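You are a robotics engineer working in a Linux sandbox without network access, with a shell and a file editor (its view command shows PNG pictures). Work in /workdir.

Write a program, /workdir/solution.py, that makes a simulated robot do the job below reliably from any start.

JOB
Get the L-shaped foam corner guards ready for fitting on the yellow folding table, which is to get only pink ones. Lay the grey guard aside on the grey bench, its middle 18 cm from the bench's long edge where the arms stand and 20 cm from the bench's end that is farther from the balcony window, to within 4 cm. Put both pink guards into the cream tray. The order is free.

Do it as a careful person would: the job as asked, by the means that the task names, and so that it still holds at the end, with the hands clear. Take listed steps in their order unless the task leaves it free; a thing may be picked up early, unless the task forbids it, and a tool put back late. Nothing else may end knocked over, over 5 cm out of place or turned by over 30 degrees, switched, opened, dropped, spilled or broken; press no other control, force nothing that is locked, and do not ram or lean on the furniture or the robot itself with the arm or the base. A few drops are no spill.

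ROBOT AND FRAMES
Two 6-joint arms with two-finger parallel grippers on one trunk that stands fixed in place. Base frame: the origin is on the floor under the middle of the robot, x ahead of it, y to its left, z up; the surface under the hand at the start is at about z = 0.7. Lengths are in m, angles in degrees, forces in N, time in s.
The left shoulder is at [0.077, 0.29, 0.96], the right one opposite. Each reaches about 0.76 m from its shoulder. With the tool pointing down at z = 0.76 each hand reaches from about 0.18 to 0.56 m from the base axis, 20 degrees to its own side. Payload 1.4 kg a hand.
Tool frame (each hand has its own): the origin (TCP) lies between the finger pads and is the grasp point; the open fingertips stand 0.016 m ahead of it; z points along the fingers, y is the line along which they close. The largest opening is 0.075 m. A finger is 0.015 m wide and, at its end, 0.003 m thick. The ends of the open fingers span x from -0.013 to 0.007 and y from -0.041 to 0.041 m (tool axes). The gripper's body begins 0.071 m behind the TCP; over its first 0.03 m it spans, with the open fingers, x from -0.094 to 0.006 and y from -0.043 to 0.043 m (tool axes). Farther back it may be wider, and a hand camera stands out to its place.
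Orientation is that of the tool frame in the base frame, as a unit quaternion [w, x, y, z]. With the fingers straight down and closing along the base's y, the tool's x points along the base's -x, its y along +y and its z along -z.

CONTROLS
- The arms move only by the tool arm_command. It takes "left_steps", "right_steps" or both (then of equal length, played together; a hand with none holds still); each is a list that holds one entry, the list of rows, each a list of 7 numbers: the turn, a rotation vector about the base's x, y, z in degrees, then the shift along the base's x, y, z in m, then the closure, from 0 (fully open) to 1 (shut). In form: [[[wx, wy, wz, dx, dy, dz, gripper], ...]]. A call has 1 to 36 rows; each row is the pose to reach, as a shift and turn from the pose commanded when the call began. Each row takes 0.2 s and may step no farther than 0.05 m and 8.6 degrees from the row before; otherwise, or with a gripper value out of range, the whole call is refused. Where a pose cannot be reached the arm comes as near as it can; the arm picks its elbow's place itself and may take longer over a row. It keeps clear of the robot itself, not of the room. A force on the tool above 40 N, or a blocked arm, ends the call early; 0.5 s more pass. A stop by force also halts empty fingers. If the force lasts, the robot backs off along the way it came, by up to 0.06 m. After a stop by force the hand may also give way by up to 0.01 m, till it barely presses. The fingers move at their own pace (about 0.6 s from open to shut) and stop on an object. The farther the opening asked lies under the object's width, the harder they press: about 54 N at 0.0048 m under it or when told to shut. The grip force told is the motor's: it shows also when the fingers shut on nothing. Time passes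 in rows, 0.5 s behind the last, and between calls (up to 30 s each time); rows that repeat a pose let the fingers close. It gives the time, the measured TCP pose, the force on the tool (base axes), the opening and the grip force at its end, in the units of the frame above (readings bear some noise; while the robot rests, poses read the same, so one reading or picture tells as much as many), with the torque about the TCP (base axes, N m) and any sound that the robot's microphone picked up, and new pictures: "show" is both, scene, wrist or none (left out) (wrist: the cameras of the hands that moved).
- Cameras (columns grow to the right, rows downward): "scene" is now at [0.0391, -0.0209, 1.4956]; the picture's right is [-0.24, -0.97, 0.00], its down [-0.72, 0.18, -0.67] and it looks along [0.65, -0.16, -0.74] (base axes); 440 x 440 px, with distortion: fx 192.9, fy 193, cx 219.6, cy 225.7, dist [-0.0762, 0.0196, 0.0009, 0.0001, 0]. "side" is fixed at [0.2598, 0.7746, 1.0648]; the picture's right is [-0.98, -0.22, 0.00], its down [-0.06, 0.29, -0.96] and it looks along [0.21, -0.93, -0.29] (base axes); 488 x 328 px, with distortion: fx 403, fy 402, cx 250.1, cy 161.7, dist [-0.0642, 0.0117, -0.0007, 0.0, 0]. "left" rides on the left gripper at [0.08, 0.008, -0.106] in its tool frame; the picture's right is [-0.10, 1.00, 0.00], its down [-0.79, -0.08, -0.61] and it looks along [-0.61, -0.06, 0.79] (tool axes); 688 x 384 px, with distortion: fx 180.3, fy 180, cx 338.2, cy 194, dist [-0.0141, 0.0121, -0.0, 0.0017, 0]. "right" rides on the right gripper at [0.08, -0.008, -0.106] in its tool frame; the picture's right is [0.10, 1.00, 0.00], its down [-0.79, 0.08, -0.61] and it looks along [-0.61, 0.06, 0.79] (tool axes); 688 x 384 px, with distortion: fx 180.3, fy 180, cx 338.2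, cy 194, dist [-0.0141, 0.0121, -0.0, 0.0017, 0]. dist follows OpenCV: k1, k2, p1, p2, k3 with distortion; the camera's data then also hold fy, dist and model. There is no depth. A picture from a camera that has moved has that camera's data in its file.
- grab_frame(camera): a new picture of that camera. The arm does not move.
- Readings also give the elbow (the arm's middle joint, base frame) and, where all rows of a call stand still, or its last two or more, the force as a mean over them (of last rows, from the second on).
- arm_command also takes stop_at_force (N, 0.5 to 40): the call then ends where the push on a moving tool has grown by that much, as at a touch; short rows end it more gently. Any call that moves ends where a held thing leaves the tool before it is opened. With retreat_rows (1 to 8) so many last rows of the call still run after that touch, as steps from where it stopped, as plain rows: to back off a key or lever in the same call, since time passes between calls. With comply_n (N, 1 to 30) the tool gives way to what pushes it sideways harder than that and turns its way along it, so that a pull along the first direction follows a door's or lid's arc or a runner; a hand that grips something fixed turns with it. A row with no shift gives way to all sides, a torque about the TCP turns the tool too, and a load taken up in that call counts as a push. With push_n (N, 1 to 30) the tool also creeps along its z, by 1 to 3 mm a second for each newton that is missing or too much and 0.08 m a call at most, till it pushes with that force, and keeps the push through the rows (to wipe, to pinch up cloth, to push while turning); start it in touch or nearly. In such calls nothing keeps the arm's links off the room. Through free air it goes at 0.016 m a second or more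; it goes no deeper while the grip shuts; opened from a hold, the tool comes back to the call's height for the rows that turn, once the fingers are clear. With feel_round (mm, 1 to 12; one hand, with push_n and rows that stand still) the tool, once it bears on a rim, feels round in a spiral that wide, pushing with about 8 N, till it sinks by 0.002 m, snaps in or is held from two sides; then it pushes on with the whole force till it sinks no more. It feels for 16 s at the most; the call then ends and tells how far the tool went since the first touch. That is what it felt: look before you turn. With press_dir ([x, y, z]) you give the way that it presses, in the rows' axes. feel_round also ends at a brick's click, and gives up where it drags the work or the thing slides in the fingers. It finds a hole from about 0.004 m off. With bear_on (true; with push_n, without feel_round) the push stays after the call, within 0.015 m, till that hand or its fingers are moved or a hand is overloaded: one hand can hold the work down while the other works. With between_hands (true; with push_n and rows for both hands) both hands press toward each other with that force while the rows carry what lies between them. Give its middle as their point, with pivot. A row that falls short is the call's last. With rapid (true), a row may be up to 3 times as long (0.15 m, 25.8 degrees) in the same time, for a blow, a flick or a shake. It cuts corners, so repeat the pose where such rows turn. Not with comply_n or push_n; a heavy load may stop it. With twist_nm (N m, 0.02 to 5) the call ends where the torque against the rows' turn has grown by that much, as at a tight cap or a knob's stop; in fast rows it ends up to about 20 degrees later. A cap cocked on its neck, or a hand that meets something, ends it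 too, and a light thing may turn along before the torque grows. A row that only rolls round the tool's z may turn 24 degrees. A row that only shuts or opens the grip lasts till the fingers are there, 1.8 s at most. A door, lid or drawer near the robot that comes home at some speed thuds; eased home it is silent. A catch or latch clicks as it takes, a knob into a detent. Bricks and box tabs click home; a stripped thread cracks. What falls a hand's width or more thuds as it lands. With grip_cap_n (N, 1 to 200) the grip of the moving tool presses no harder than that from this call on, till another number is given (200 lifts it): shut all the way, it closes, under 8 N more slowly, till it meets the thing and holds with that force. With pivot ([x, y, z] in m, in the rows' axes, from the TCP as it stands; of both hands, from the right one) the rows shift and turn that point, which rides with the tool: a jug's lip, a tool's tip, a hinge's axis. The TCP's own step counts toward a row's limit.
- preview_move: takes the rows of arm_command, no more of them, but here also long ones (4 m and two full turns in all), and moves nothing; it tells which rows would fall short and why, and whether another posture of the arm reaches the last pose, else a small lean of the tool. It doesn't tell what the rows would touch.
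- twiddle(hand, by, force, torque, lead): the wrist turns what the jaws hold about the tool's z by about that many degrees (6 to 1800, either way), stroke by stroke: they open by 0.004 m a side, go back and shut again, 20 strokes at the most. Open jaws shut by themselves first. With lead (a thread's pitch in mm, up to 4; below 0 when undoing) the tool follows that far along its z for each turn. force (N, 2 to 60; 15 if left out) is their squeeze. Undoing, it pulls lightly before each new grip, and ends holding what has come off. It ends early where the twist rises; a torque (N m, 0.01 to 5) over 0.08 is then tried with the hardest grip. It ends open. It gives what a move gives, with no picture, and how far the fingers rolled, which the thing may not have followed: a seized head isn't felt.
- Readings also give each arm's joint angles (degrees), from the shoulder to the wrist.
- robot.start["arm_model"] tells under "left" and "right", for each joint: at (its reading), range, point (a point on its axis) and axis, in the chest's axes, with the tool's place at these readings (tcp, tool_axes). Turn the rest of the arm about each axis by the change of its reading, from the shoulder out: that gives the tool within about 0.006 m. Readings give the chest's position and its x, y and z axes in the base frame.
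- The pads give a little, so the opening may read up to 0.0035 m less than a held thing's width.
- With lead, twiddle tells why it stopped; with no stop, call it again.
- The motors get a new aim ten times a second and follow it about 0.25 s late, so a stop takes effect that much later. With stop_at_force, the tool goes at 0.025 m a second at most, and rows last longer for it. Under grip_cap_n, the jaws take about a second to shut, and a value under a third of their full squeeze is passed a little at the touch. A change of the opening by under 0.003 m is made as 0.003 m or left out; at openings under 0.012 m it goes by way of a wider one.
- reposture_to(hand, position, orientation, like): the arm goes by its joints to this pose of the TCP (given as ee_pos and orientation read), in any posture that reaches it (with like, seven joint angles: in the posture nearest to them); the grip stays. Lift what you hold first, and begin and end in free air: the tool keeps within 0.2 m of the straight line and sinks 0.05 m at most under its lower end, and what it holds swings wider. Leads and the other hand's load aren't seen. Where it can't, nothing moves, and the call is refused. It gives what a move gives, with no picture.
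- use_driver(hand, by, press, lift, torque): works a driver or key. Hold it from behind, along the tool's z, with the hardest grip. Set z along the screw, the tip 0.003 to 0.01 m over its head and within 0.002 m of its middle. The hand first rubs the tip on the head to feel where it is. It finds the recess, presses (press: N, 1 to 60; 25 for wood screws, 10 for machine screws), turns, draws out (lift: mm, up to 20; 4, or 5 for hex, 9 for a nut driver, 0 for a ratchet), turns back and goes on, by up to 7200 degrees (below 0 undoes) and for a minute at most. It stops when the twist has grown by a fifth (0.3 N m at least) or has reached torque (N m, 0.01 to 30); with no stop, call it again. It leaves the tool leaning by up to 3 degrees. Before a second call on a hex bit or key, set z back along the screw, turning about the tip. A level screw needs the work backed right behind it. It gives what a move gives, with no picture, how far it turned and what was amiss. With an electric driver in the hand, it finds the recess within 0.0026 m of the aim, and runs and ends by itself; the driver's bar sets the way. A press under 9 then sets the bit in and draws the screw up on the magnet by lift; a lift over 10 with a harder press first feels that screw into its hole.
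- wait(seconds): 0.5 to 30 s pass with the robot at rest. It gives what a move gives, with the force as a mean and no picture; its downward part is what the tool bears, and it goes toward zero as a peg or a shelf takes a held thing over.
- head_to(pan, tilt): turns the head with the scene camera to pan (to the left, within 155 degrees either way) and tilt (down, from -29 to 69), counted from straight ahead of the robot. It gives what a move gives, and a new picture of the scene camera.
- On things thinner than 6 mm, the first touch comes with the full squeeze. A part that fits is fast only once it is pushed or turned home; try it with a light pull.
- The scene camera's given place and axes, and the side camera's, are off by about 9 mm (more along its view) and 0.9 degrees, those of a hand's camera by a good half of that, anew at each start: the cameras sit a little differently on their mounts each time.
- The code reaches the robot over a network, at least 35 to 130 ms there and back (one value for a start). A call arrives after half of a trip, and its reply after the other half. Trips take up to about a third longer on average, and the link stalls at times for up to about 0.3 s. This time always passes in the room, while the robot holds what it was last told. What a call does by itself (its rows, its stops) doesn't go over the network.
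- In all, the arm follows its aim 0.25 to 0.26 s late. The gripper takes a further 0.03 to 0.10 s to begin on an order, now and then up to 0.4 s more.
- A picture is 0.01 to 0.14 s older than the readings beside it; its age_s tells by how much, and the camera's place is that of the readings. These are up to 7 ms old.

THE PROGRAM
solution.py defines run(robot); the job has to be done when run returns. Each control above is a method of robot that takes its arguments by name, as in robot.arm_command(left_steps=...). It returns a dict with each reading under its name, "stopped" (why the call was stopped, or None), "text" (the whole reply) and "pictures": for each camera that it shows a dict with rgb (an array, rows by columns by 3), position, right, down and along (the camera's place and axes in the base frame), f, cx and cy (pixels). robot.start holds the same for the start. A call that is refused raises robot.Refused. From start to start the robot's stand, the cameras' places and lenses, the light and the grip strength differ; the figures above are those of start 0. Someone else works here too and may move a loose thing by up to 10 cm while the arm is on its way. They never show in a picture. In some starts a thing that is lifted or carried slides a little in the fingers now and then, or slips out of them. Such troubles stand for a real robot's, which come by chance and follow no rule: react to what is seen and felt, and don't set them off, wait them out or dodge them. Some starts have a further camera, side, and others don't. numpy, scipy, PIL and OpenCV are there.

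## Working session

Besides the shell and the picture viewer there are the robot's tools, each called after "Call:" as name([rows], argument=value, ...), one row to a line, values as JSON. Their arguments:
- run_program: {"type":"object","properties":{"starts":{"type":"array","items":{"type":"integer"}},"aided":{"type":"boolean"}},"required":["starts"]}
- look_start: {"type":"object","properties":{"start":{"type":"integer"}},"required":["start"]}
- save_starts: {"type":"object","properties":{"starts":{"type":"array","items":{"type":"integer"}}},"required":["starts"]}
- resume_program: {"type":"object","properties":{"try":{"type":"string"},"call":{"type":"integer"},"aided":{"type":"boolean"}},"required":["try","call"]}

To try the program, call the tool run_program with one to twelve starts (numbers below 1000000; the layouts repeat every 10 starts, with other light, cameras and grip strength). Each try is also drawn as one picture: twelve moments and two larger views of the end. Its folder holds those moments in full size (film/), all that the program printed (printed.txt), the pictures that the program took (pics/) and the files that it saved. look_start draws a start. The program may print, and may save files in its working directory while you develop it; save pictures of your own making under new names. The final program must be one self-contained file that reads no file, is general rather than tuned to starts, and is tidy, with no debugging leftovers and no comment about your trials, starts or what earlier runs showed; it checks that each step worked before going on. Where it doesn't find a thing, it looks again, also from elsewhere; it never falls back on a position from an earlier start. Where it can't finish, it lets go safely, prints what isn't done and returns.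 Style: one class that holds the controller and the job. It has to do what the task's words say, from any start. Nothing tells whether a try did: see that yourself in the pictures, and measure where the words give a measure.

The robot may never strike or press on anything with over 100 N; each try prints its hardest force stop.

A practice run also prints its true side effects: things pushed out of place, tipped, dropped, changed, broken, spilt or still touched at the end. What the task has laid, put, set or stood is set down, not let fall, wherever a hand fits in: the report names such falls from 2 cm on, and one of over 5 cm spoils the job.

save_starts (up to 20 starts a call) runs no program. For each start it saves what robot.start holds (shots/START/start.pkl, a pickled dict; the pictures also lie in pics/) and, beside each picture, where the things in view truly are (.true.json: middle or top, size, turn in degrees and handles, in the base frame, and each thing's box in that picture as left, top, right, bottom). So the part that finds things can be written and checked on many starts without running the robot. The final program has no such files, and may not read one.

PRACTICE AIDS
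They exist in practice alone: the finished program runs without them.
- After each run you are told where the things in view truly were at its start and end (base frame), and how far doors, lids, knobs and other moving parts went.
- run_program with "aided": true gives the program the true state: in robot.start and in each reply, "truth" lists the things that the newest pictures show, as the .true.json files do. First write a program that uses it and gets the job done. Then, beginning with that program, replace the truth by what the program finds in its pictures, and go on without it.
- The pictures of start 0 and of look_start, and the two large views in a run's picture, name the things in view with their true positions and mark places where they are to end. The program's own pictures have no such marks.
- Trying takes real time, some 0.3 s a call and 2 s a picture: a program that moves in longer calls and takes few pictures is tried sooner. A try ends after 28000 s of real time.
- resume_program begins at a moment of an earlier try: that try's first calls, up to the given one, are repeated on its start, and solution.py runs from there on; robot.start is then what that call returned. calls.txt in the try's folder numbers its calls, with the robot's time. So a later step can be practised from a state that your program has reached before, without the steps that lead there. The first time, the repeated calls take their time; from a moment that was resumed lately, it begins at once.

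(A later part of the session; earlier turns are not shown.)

View /tmp/a.png

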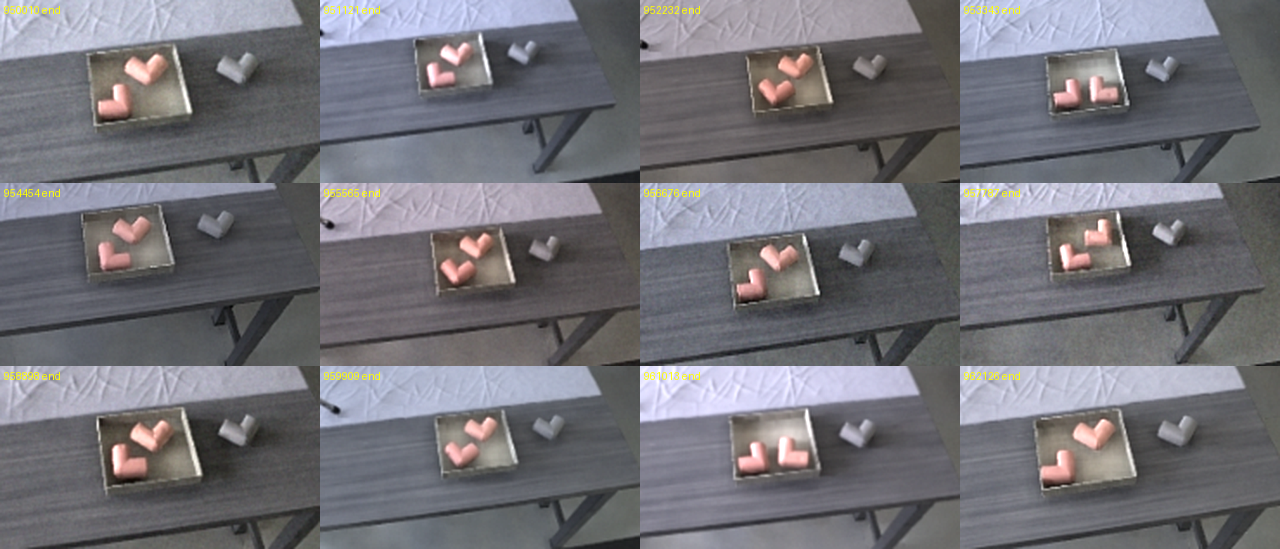

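```bash
cd /workdir && cat dev/heads.py; cat dev/ends.py; ls runs/081_start955565/pics | head -80
```

```text
import sys, glob
from PIL import Image, ImageDraw
rows = []
for d in sys.argv[1:]:
    fs = sorted(glob.glob(f'runs/{d}/pics/*_scene.png'))[1:]
    row = []
    for f in fs:
        im = Image.open(f).convert('RGB'); w, h = im.size
        c = im.crop((int(w*.25), int(h*.42), int(w*.75), int(h*.68))).resize((320, 166), Image.LANCZOS)
        ImageDraw.Draw(c).text((4, 4), f'{d[9:]} {f.split("/")[-1][:3]}', fill='yellow'); row.append(c)
    rows += [row[i:i + 4] for i in range(0, len(row), 4)]
W = Image.new('RGB', (1280, 166 * len(rows)))
for j, r in enumerate(rows):
    for i, c in enumerate(r): W.paste(c, (320 * i, 166 * j))
W.save('/tmp/a.png')
import sys, glob
from PIL import Image, ImageDraw
tiles=[]
def tile(f,label):
    im=Image.open(f).convert('RGB'); w,h=im.size
    c=im.crop((int(w*.33),int(h*.44),int(w*.75),int(h*.68))).resize((320,183),Image.LANCZOS)
    c=c.point(lambda v:min(255,int(v*1.5)))
    ImageDraw.Draw(c).text((4,4),label,fill='yellow'); tiles.append(c)
for d in sorted(glob.glob(f'runs/{sys.argv[1]}_*')):
    tile(sorted(glob.glob(d+'/pics/*_scene.png'))[-1],d.split('start')[1]+' end')
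for f in sys.argv[2:]: tile(f,f.split('start')[1])
W=Image.new('RGB',(1280,183*((len(tiles)+3)//4)))
for i,c in enumerate(tiles): W.paste(c,(320*(i%4),183*(i//4)))
W.save('/tmp/a.png')
000_left.json
000_left.png
000_right.json
000_right.png
000_scene.json
000_scene.png
000_side.json
000_side.png
001_scene.json
001_scene.png
002_scene.json
002_scene.png
006_scene.json
006_scene.png
007_right.json
007_right.png
010_right.json
010_right.png
011_right.json
011_right.png
028_scene.json
028_scene.png
029_left.json
029_left.png
032_left.json
032_left.png
033_left.json
033_left.png
040_left.json
040_left.png
051_scene.json
051_scene.png
054_left.json
054_left.png
055_left.json
055_left.png
062_left.json
062_left.png
071_scene.json
071_scene.png
074_left.json
074_left.png
075_left.json
075_left.png
087_scene.json
087_scene.png
089_left.json
089_left.png
092_left.json
092_left.png
104_scene.json
104_scene.png
106_left.json
106_left.png
107_left.json
107_left.png
121_scene.json
121_scene.png
123_right.json
123_right.png
124_right.json
124_right.png
135_scene.json
135_scene.png
137_right.json
137_right.png
138_right.json
138_right.png
144_right.json
144_right.png
152_scene.json
152_scene.png
```

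```bash
cd /workdir && python - <<'E'
import glob
from PIL import Image, ImageDraw
rows=[]
for d in ['081_start952232','081_start955565','081_start959909']:
    fs = sorted(glob.glob(f'runs/{d}/pics/*_scene.png'))[3:]
    row=[]
    for f in fs:
        im = Image.open(f).convert('RGB'); w,h=im.size
        c = im.crop((int(w*.22), int(h*.42), int(w*.75), int(h*.68))).resize((380,186), Image.LANCZOS).point(lambda v:min(255,int(v*1.4)))
        ImageDraw.Draw(c).text((4,4), f'{d[9:]} {f.split("/")[-1][:3]}', fill='yellow'); row.append(c)
    rows += [row[i:i+4] for i in range(0,len(row),4)]
W=Image.new('RGB',(1520,186*len(rows)))
for j,r in enumerate(rows):
    for i,c in enumerate(r): W.paste(c,(380*i,186*j))
W.save('/tmp/b.png')
E
```

```text
(no output)
```

View /tmp/b.png

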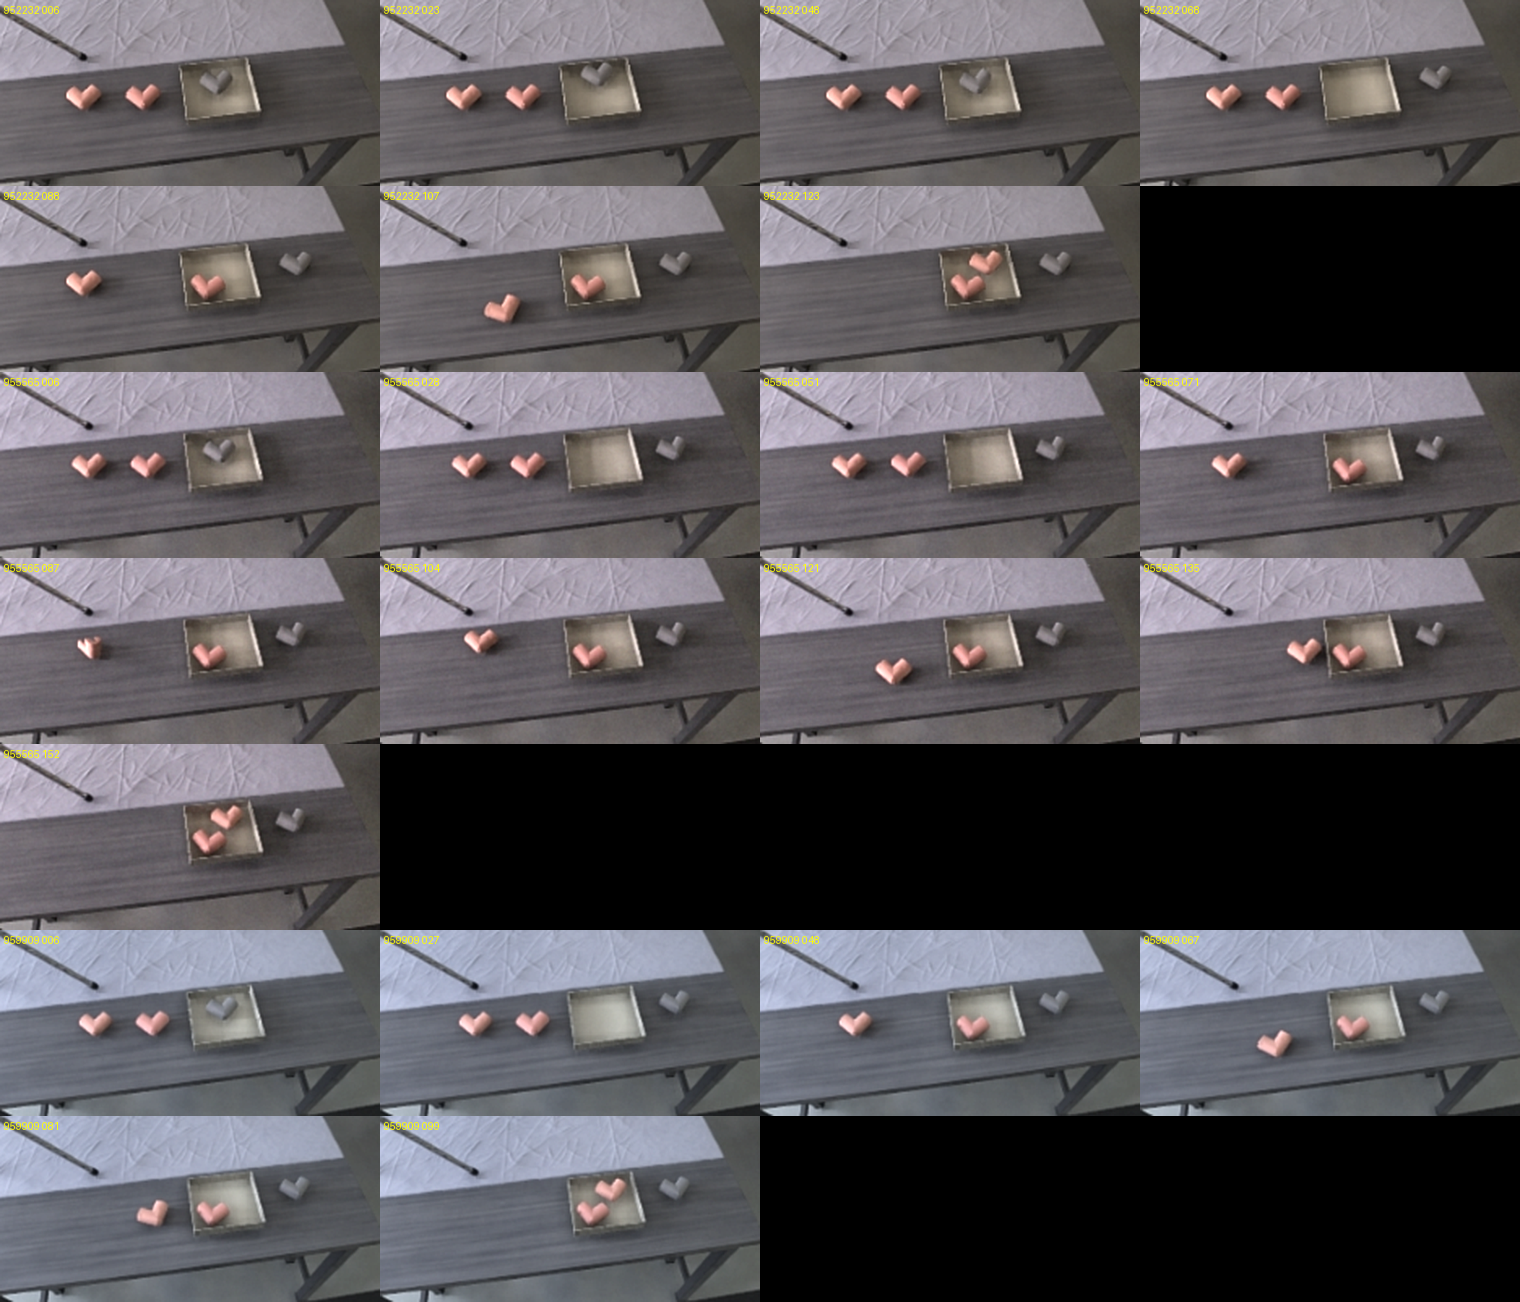

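Call:
run_program(starts=[970000,971111,972222,973333,974444,975555,976666,977777,978888,979999,981015,982128], aided=false)

```text
start 970000: the program ran to its end; ended at 164 s after 66 calls; force stops 0; side effects: none; picture: runs/082_start970000/film.png
truly, at the start (base frame, m): spare corner guard middle [0.512, -0.08, 0.719], turned -90.0 degrees; grey bench top [0.465, 0.105, 0.7], turned -90.0 degrees; corner guard middle [0.492, 0.12, 0.717], turned -90.0 degrees; guard tray middle [0.49, -0.08, 0.717], turned -90.0 degrees; corner guard middle [0.512, 0.28, 0.717], turned -90.0 degrees
truly, at the end (base frame, m): spare corner guard middle [0.504, -0.302, 0.717], turned -94.0 degrees; grey bench top [0.465, 0.105, 0.7], turned -90.0 degrees; corner guard middle [0.449, -0.036, 0.719], turned -45.0 degrees; guard tray middle [0.49, -0.08, 0.717], turned -90.0 degrees; corner guard middle [0.524, -0.113, 0.719], turned -77.0 degrees
truly, parts that move: spray bottle trigger turns from 0 (shut) to 20 (open) degrees: -0 at the start, -0 to -0 on the way, -0 at the end; inner table legs turns from 0 (shut) to 60 (open) degrees: -0 at the start, -0 to -0 on the way, -0 at the end
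Done: the grey guard lies aside and both pink guards are in the tray.

start 971111: the program ran to its end; ended at 168 s after 66 calls; force stops 0; side effects: none; picture: runs/082_start971111/film.png
truly, at the start (base frame, m): spare corner guard middle [0.562, -0.08, 0.719], turned -90.0 degrees; grey bench top [0.515, 0.105, 0.7], turned -90.0 degrees; corner guard middle [0.542, 0.12, 0.717], turned -90.0 degrees; guard tray middle [0.54, -0.08, 0.717], turned -90.0 degrees; corner guard middle [0.562, 0.28, 0.717], turned -90.0 degrees
truly, at the end (base frame, m): spare corner guard middle [0.543, -0.295, 0.717], turned -88.0 degrees; grey bench top [0.515, 0.105, 0.7], turned -90.0 degrees; corner guard middle [0.497, -0.044, 0.719], turned -133.0 degrees; guard tray middle [0.54, -0.08, 0.717], turned -90.0 degrees; corner guard middle [0.56, -0.105, 0.719], turned -89.0 degrees
Done: the grey guard lies aside and both pink guards are in the tray.

start 972222: the program ran to its end; ended at 165 s after 66 calls; force stops 0; side effects: none; picture: runs/082_start972222/film.png
truly, at the start (base frame, m): spare corner guard middle [0.512, -0.13, 0.719], turned -90.0 degrees; grey bench top [0.465, 0.055, 0.7], turned -90.0 degrees; corner guard middle [0.492, 0.07, 0.717], turned -90.0 degrees; guard tray middle [0.49, -0.13, 0.717], turned -90.0 degrees; corner guard middle [0.512, 0.23, 0.717], turned -90.0 degrees
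truly, at the end (base frame, m): spare corner guard middle [0.497, -0.348, 0.717], turned -90.0 degrees; grey bench top [0.465, 0.055, 0.7], turned -90.0 degrees; corner guard middle [0.457, -0.094, 0.719], turned -104.0 degrees; guard tray middle [0.49, -0.13, 0.717], turned -90.0 degrees; corner guard middle [0.525, -0.162, 0.719], turned -88.0 degrees
truly, parts that move: inner table legs turns from 0 (shut) to 60 (open) degrees: -0 at the start, -0 to -0 on the way, -0 at the end; outer table legs turns from 0 (shut) to 120 (open) degrees: -0 at the start, -0 to -0 on the way, -0 at the end
Done: the grey guard lies aside and both pink guards are in the tray.

start 973333: the program ran to its end; ended at 224 s after 85 calls; force stops 0; side effects: none; picture: runs/082_start973333/film.png
truly, at the start (base frame, m): spare corner guard middle [0.512, -0.08, 0.719], turned -90.0 degrees; grey bench top [0.465, 0.105, 0.7], turned -90.0 degrees; corner guard middle [0.492, 0.12, 0.717], turned -90.0 degrees; guard tray middle [0.49, -0.08, 0.717], turned -90.0 degrees; corner guard middle [0.512, 0.28, 0.717], turned -90.0 degrees
truly, at the end (base frame, m): spare corner guard middle [0.5, -0.293, 0.717], turned -87.0 degrees; grey bench top [0.465, 0.105, 0.7], turned -90.0 degrees; corner guard middle [0.452, -0.037, 0.719], turned -45.0 degrees; guard tray middle [0.49, -0.08, 0.717], turned -90.0 degrees; corner guard middle [0.459, -0.117, 0.719], turned -147.0 degrees
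truly, parts that move: inner table legs turns from 0 (shut) to 60 (open) degrees: -0 at the start, -0 to -0 on the way, -0 at the end; outer table legs turns from 0 (shut) to 120 (open) degrees: -0 at the start, -0 to -0 on the way, -0 at the end
Done: the grey guard lies aside and both pink guards are in the tray.

start 974444: the program ran to its end; ended at 166 s after 65 calls; force stops 0; side effects: none; picture: runs/082_start974444/film.png
truly, at the start (base frame, m): spare corner guard middle [0.562, -0.08, 0.719], turned -90.0 degrees; grey bench top [0.515, 0.105, 0.7], turned -90.0 degrees; corner guard middle [0.542, 0.12, 0.717], turned -90.0 degrees; guard tray middle [0.54, -0.08, 0.717], turned -90.0 degrees; corner guard middle [0.562, 0.28, 0.717], turned -90.0 degrees
truly, at the end (base frame, m): spare corner guard middle [0.545, -0.298, 0.717], turned -88.0 degrees; grey bench top [0.515, 0.105, 0.7], turned -90.0 degrees; corner guard middle [0.494, -0.041, 0.719], turned -130.0 degrees; guard tray middle [0.54, -0.08, 0.717], turned -90.0 degrees; corner guard middle [0.569, -0.099, 0.719], turned -91.0 degrees
truly, parts that move: inner table legs turns from 0 (shut) to 60 (open) degrees: -0 at the start, -0 to -0 on the way, -0 at the end
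Done: the grey guard lies aside and both pink guards are in the tray.

start 975555: the program ran to its end; ended at 169 s after 68 calls; force stops 0; side effects: none; picture: runs/082_start975555/film.png
truly, at the start (base frame, m): spare corner guard middle [0.512, -0.13, 0.719], turned -90.0 degrees; grey bench top [0.465, 0.055, 0.7], turned -90.0 degrees; corner guard middle [0.492, 0.07, 0.717], turned -90.0 degrees; guard tray middle [0.49, -0.13, 0.717], turned -90.0 degrees; corner guard middle [0.512, 0.23, 0.717], turned -90.0 degrees
truly, at the end (base frame, m): spare corner guard middle [0.497, -0.34, 0.717], turned -85.0 degrees; grey bench top [0.465, 0.055, 0.7], turned -90.0 degrees; corner guard middle [0.458, -0.077, 0.719], turned -138.0 degrees; guard tray middle [0.49, -0.131, 0.717], turned -90.0 degrees; corner guard middle [0.51, -0.151, 0.719], turned -89.0 degrees
truly, parts that move: inner table legs turns from 0 (shut) to 60 (open) degrees: -0 at the start, -0 to -0 on the way, -0 at the end
Done: the grey guard lies aside and both pink guards are in the tray.

start 976666: the program ran to its end; ended at 259 s after 97 calls; force stops 0; side effects: none; picture: runs/082_start976666/film.png
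truly, at the start (base frame, m): spare corner guard middle [0.512, -0.08, 0.719], turned -90.0 degrees; grey bench top [0.465, 0.105, 0.7], turned -90.0 degrees; corner guard middle [0.492, 0.12, 0.717], turned -90.0 degrees; guard tray middle [0.49, -0.08, 0.717], turned -90.0 degrees; corner guard middle [0.512, 0.28, 0.717], turned -90.0 degrees
truly, at the end (base frame, m): spare corner guard middle [0.503, -0.293, 0.717], turned -92.0 degrees; grey bench top [0.465, 0.105, 0.7], turned -90.0 degrees; corner guard middle [0.452, -0.036, 0.719], turned -43.0 degrees; guard tray middle [0.492, -0.09, 0.717], turned -90.0 degrees; corner guard middle [0.498, -0.128, 0.719], turned -37.0 degrees
truly, parts that move: spray bottle trigger turns from 0 (shut) to 20 (open) degrees: -0 at the start, -0 to -0 on the way, -0 at the end
Done: the grey guard lies aside and both pink guards are in the tray.

start 977777: the program ran to its end; ended at 169 s after 66 calls; force stops 0; side effects: none; picture: runs/082_start977777/film.png
truly, at the start (base frame, m): spare corner guard middle [0.562, -0.08, 0.719], turned -90.0 degrees; grey bench top [0.515, 0.105, 0.7], turned -90.0 degrees; corner guard middle [0.542, 0.12, 0.717], turned -90.0 degrees; guard tray middle [0.54, -0.08, 0.717], turned -90.0 degrees; corner guard middle [0.562, 0.28, 0.717], turned -90.0 degrees
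truly, at the end (base frame, m): spare corner guard middle [0.546, -0.299, 0.717], turned -89.0 degrees; grey bench top [0.515, 0.105, 0.7], turned -90.0 degrees; corner guard middle [0.496, -0.045, 0.719], turned -132.0 degrees; guard tray middle [0.54, -0.08, 0.717], turned -90.0 degrees; corner guard middle [0.557, -0.111, 0.719], turned -153.0 degrees
truly, parts that move: inner table legs turns from 0 (shut) to 60 (open) degrees: -0 at the start, -0 to -0 on the way, -0 at the end
Done: the grey guard lies aside and both pink guards are in the tray.

start 978888: the program ran to its end; ended at 167 s after 66 calls; force stops 0; side effects: none; picture: runs/082_start978888/film.png
truly, at the start (base frame, m): spare corner guard middle [0.512, -0.13, 0.719], turned -90.0 degrees; grey bench top [0.465, 0.055, 0.7], turned -90.0 degrees; corner guard middle [0.492, 0.07, 0.717], turned -90.0 degrees; guard tray middle [0.49, -0.13, 0.717], turned -90.0 degrees; corner guard middle [0.512, 0.23, 0.717], turned -90.0 degrees
truly, at the end (base frame, m): spare corner guard middle [0.501, -0.341, 0.717], turned -87.0 degrees; grey bench top [0.465, 0.055, 0.7], turned -90.0 degrees; corner guard middle [0.457, -0.09, 0.719], turned -115.0 degrees; guard tray middle [0.491, -0.13, 0.717], turned -90.0 degrees; corner guard middle [0.524, -0.154, 0.719], turned -90.0 degrees
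truly, parts that move: inner table legs turns from 0 (shut) to 60 (open) degrees: -0 at the start, -0 to -0 on the way, -0 at the end
Done: the grey guard lies aside and both pink guards are in the tray.

start 979999: the program ran to its end; ended at 198 s after 78 calls; force stops 0; side effects: none; picture: runs/082_start979999/film.png
truly, at the start (base frame, m): spare corner guard middle [0.512, -0.13, 0.719], turned -90.0 degrees; grey bench top [0.465, 0.055, 0.7], turned -90.0 degrees; corner guard middle [0.492, 0.07, 0.717], turned -90.0 degrees; guard tray middle [0.49, -0.13, 0.717], turned -90.0 degrees; corner guard middle [0.512, 0.23, 0.717], turned -90.0 degrees
truly, at the end (base frame, m): spare corner guard middle [0.502, -0.334, 0.717], turned -81.0 degrees; grey bench top [0.465, 0.055, 0.7], turned -90.0 degrees; corner guard middle [0.464, -0.078, 0.719], turned -141.0 degrees; guard tray middle [0.491, -0.13, 0.717], turned -90.0 degrees; corner guard middle [0.513, -0.152, 0.719], turned -90.0 degrees
truly, parts that move: inner table legs turns from 0 (shut) to 60 (open) degrees: -0 at the start, -0 to -0 on the way, -0 at the end
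Done: the grey guard lies aside and both pink guards are in the tray.

start 981015: the program ran to its end; ended at 163 s after 66 calls; force stops 0; side effects: none; picture: runs/082_start981015/film.png
truly, at the start (base frame, m): spare corner guard middle [0.512, -0.13, 0.719], turned -90.0 degrees; grey bench top [0.465, 0.055, 0.7], turned -90.0 degrees; corner guard middle [0.492, 0.07, 0.717], turned -90.0 degrees; guard tray middle [0.49, -0.13, 0.717], turned -90.0 degrees; corner guard middle [0.512, 0.23, 0.717], turned -90.0 degrees
truly, at the end (base frame, m): spare corner guard middle [0.498, -0.339, 0.717], turned -83.0 degrees; grey bench top [0.465, 0.055, 0.7], turned -90.0 degrees; corner guard middle [0.461, -0.081, 0.719], turned -139.0 degrees; guard tray middle [0.489, -0.129, 0.717], turned -90.0 degrees; corner guard middle [0.515, -0.151, 0.719], turned -89.0 degrees
truly, parts that move: inner table legs turns from 0 (shut) to 60 (open) degrees: -0 at the start, -0 to -0 on the way, -0 at the end
Done: the grey guard lies aside and both pink guards are in the tray.

start 982128: the program ran to its end; ended at 173 s after 68 calls; force stops 0; side effects: none; picture: runs/082_start982128/film.png
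truly, at the start (base frame, m): spare corner guard middle [0.512, -0.13, 0.719], turned -90.0 degrees; grey bench top [0.465, 0.055, 0.7], turned -90.0 degrees; corner guard middle [0.492, 0.07, 0.717], turned -90.0 degrees; guard tray middle [0.49, -0.13, 0.717], turned -90.0 degrees; corner guard middle [0.512, 0.23, 0.717], turned -90.0 degrees
truly, at the end (base frame, m): spare corner guard middle [0.497, -0.341, 0.717], turned -89.0 degrees; grey bench top [0.465, 0.055, 0.7], turned -90.0 degrees; corner guard middle [0.446, -0.09, 0.719], turned -129.0 degrees; guard tray middle [0.49, -0.13, 0.717], turned -90.0 degrees; corner guard middle [0.519, -0.15, 0.719], turned -90.0 degrees
truly, parts that move: inner table legs turns from 0 (shut) to 60 (open) degrees: -0 at the start, -0 to -0 on the way, -0 at the end; outer table legs turns from 0 (shut) to 120 (open) degrees: -0 at the start, -0 to -0 on the way, -0 at the end
Done: the grey guard lies aside and both pink guards are in the tray.
```

```bash
cd /workdir && python dev/ends.py 082 && python - <<'E'
import glob
from PIL import Image, ImageDraw
rows=[]
for d in ['082_start973333','082_start976666','082_start979999']:
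    fs = sorted(glob.glob(f'runs/{d}/pics/*_scene.png'))[3:]
    row=[]
    for f in fs:
        im = Image.open(f).convert('RGB'); w,h=im.size
        c = im.crop((int(w*.2), int(h*.42), int(w*.73), int(h*.68))).resize((380,186), Image.LANCZOS).point(lambda v:min(255,int(v*1.4)))
        ImageDraw.Draw(c).text((4,4), f'{d[9:]} {f.split("/")[-1][:3]}', fill='yellow'); row.append(c)
    rows += [row[i:i+4] for i in range(0,len(row),4)]
W=Image.new('RGB',(1520,186*len(rows)))
for j,r in enumerate(rows):
    for i,c in enumerate(r): W.paste(c,(380*i,186*j))
W.save('/tmp/b.png')
E
md5sum solution.py dev/final_v12.py runs/082_start982128/solution.py; for d in runs/08[012]_*; do echo -n "$(basename $d) $(grep -c head_to $d/calls.txt) $(wc -l < $d/calls.txt); "; done
```

```text
69873e9bc67d0b69a72122a171f8680c  solution.py
69873e9bc67d0b69a72122a171f8680c  dev/final_v12.py
69873e9bc67d0b69a72122a171f8680c  runs/082_start982128/solution.py
080_start930000 7 66; 080_start931111 7 66; 080_start932222 7 66; 080_start933333 6 52; 080_start934444 7 66; 080_start935555 7 67; 080_start936666 6 53; 080_start937777 7 67; 080_start938888 7 68; 080_start939999 7 65; 080_start941017 7 66; 080_start942124 7 65; 081_start950010 7 66; 081_start951121 7 66; 081_start952232 9 98; 081_start953343 6 52; 081_start954454 7 67; 081_start955565 11 123; 081_start956676 7 66; 081_start957787 7 66; 081_start958898 7 66; 081_start959909 8 78; 081_start961013 6 52; 081_start962126 7 65; 082_start970000 7 66; 082_start971111 7 66; 082_start972222 7 66; 082_start973333 8 85; 082_start974444 7 65; 082_start975555 7 68; 082_start976666 9 97; 082_start977777 7 66; 082_start978888 7 66; 082_start979999 8 78; 082_start981015 7 66; 082_start982128 7 68; 
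```

View /tmp/a.png

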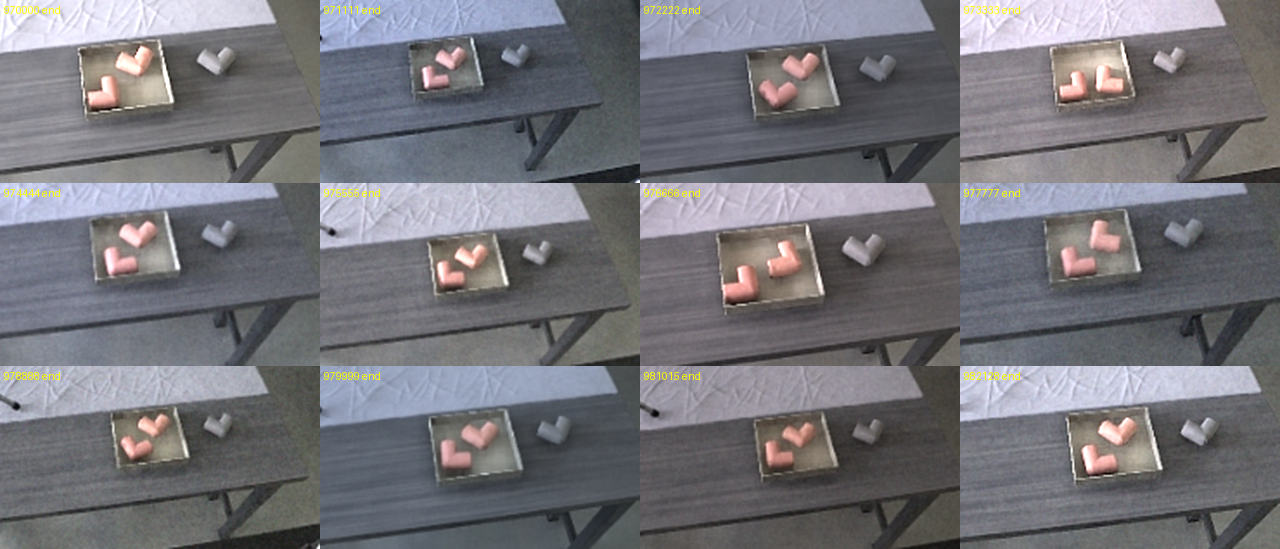

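View /tmp/b.png

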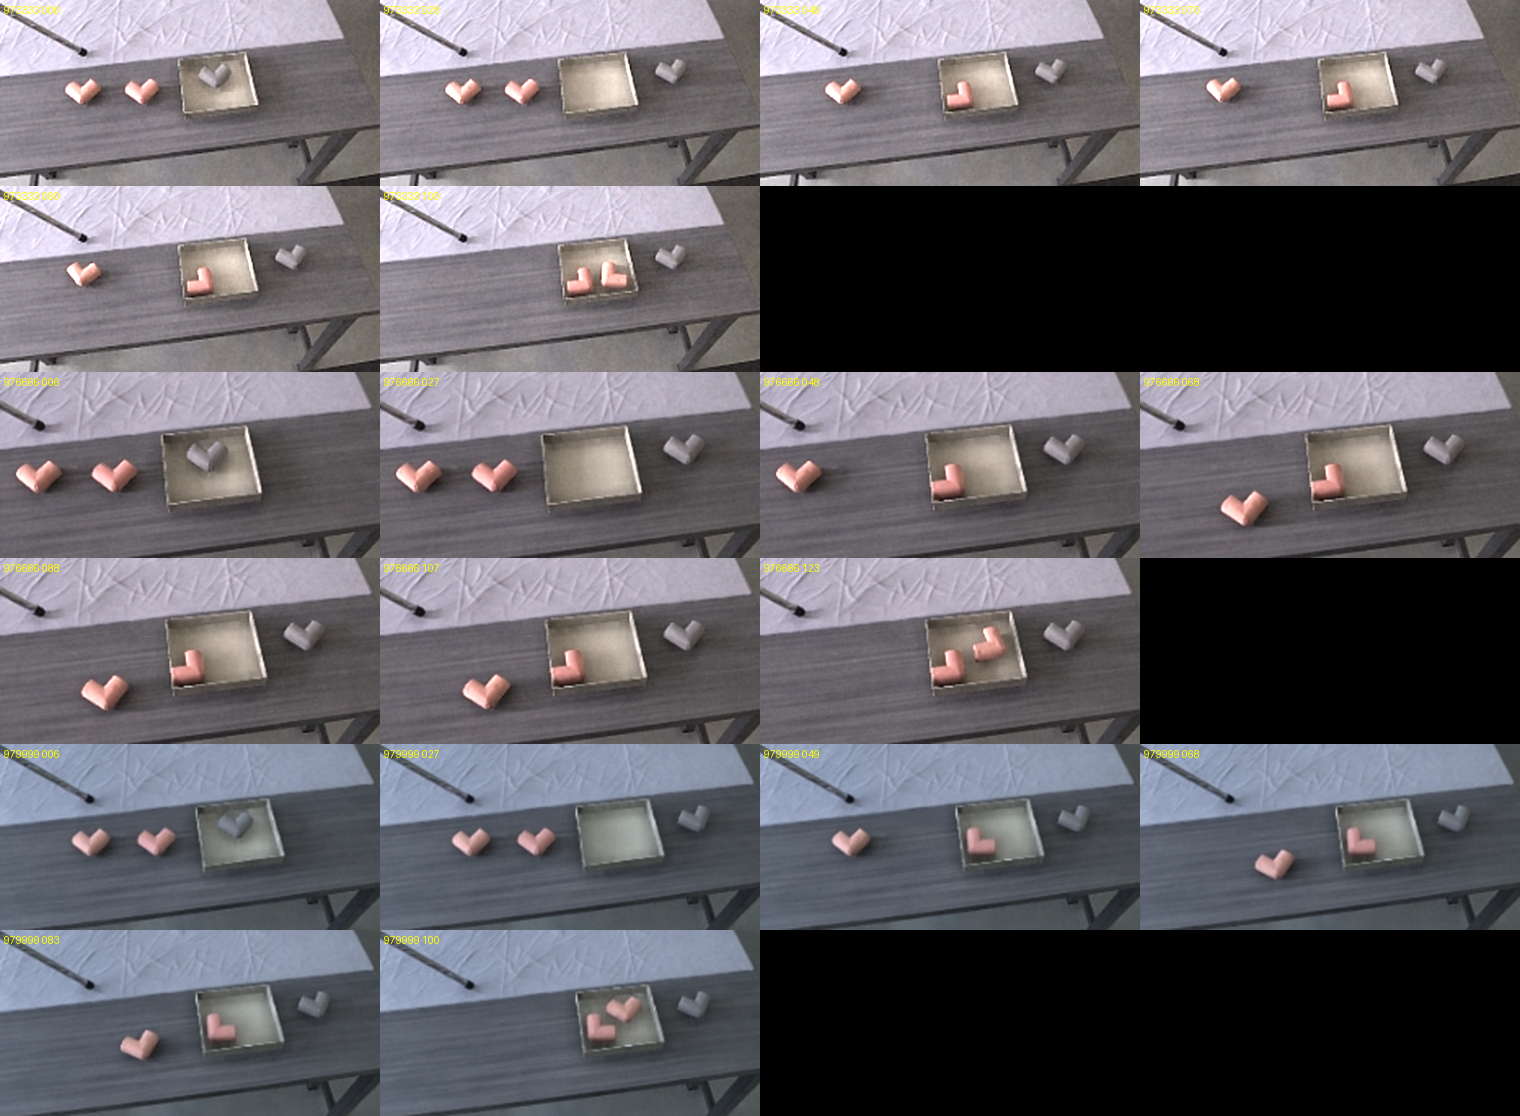

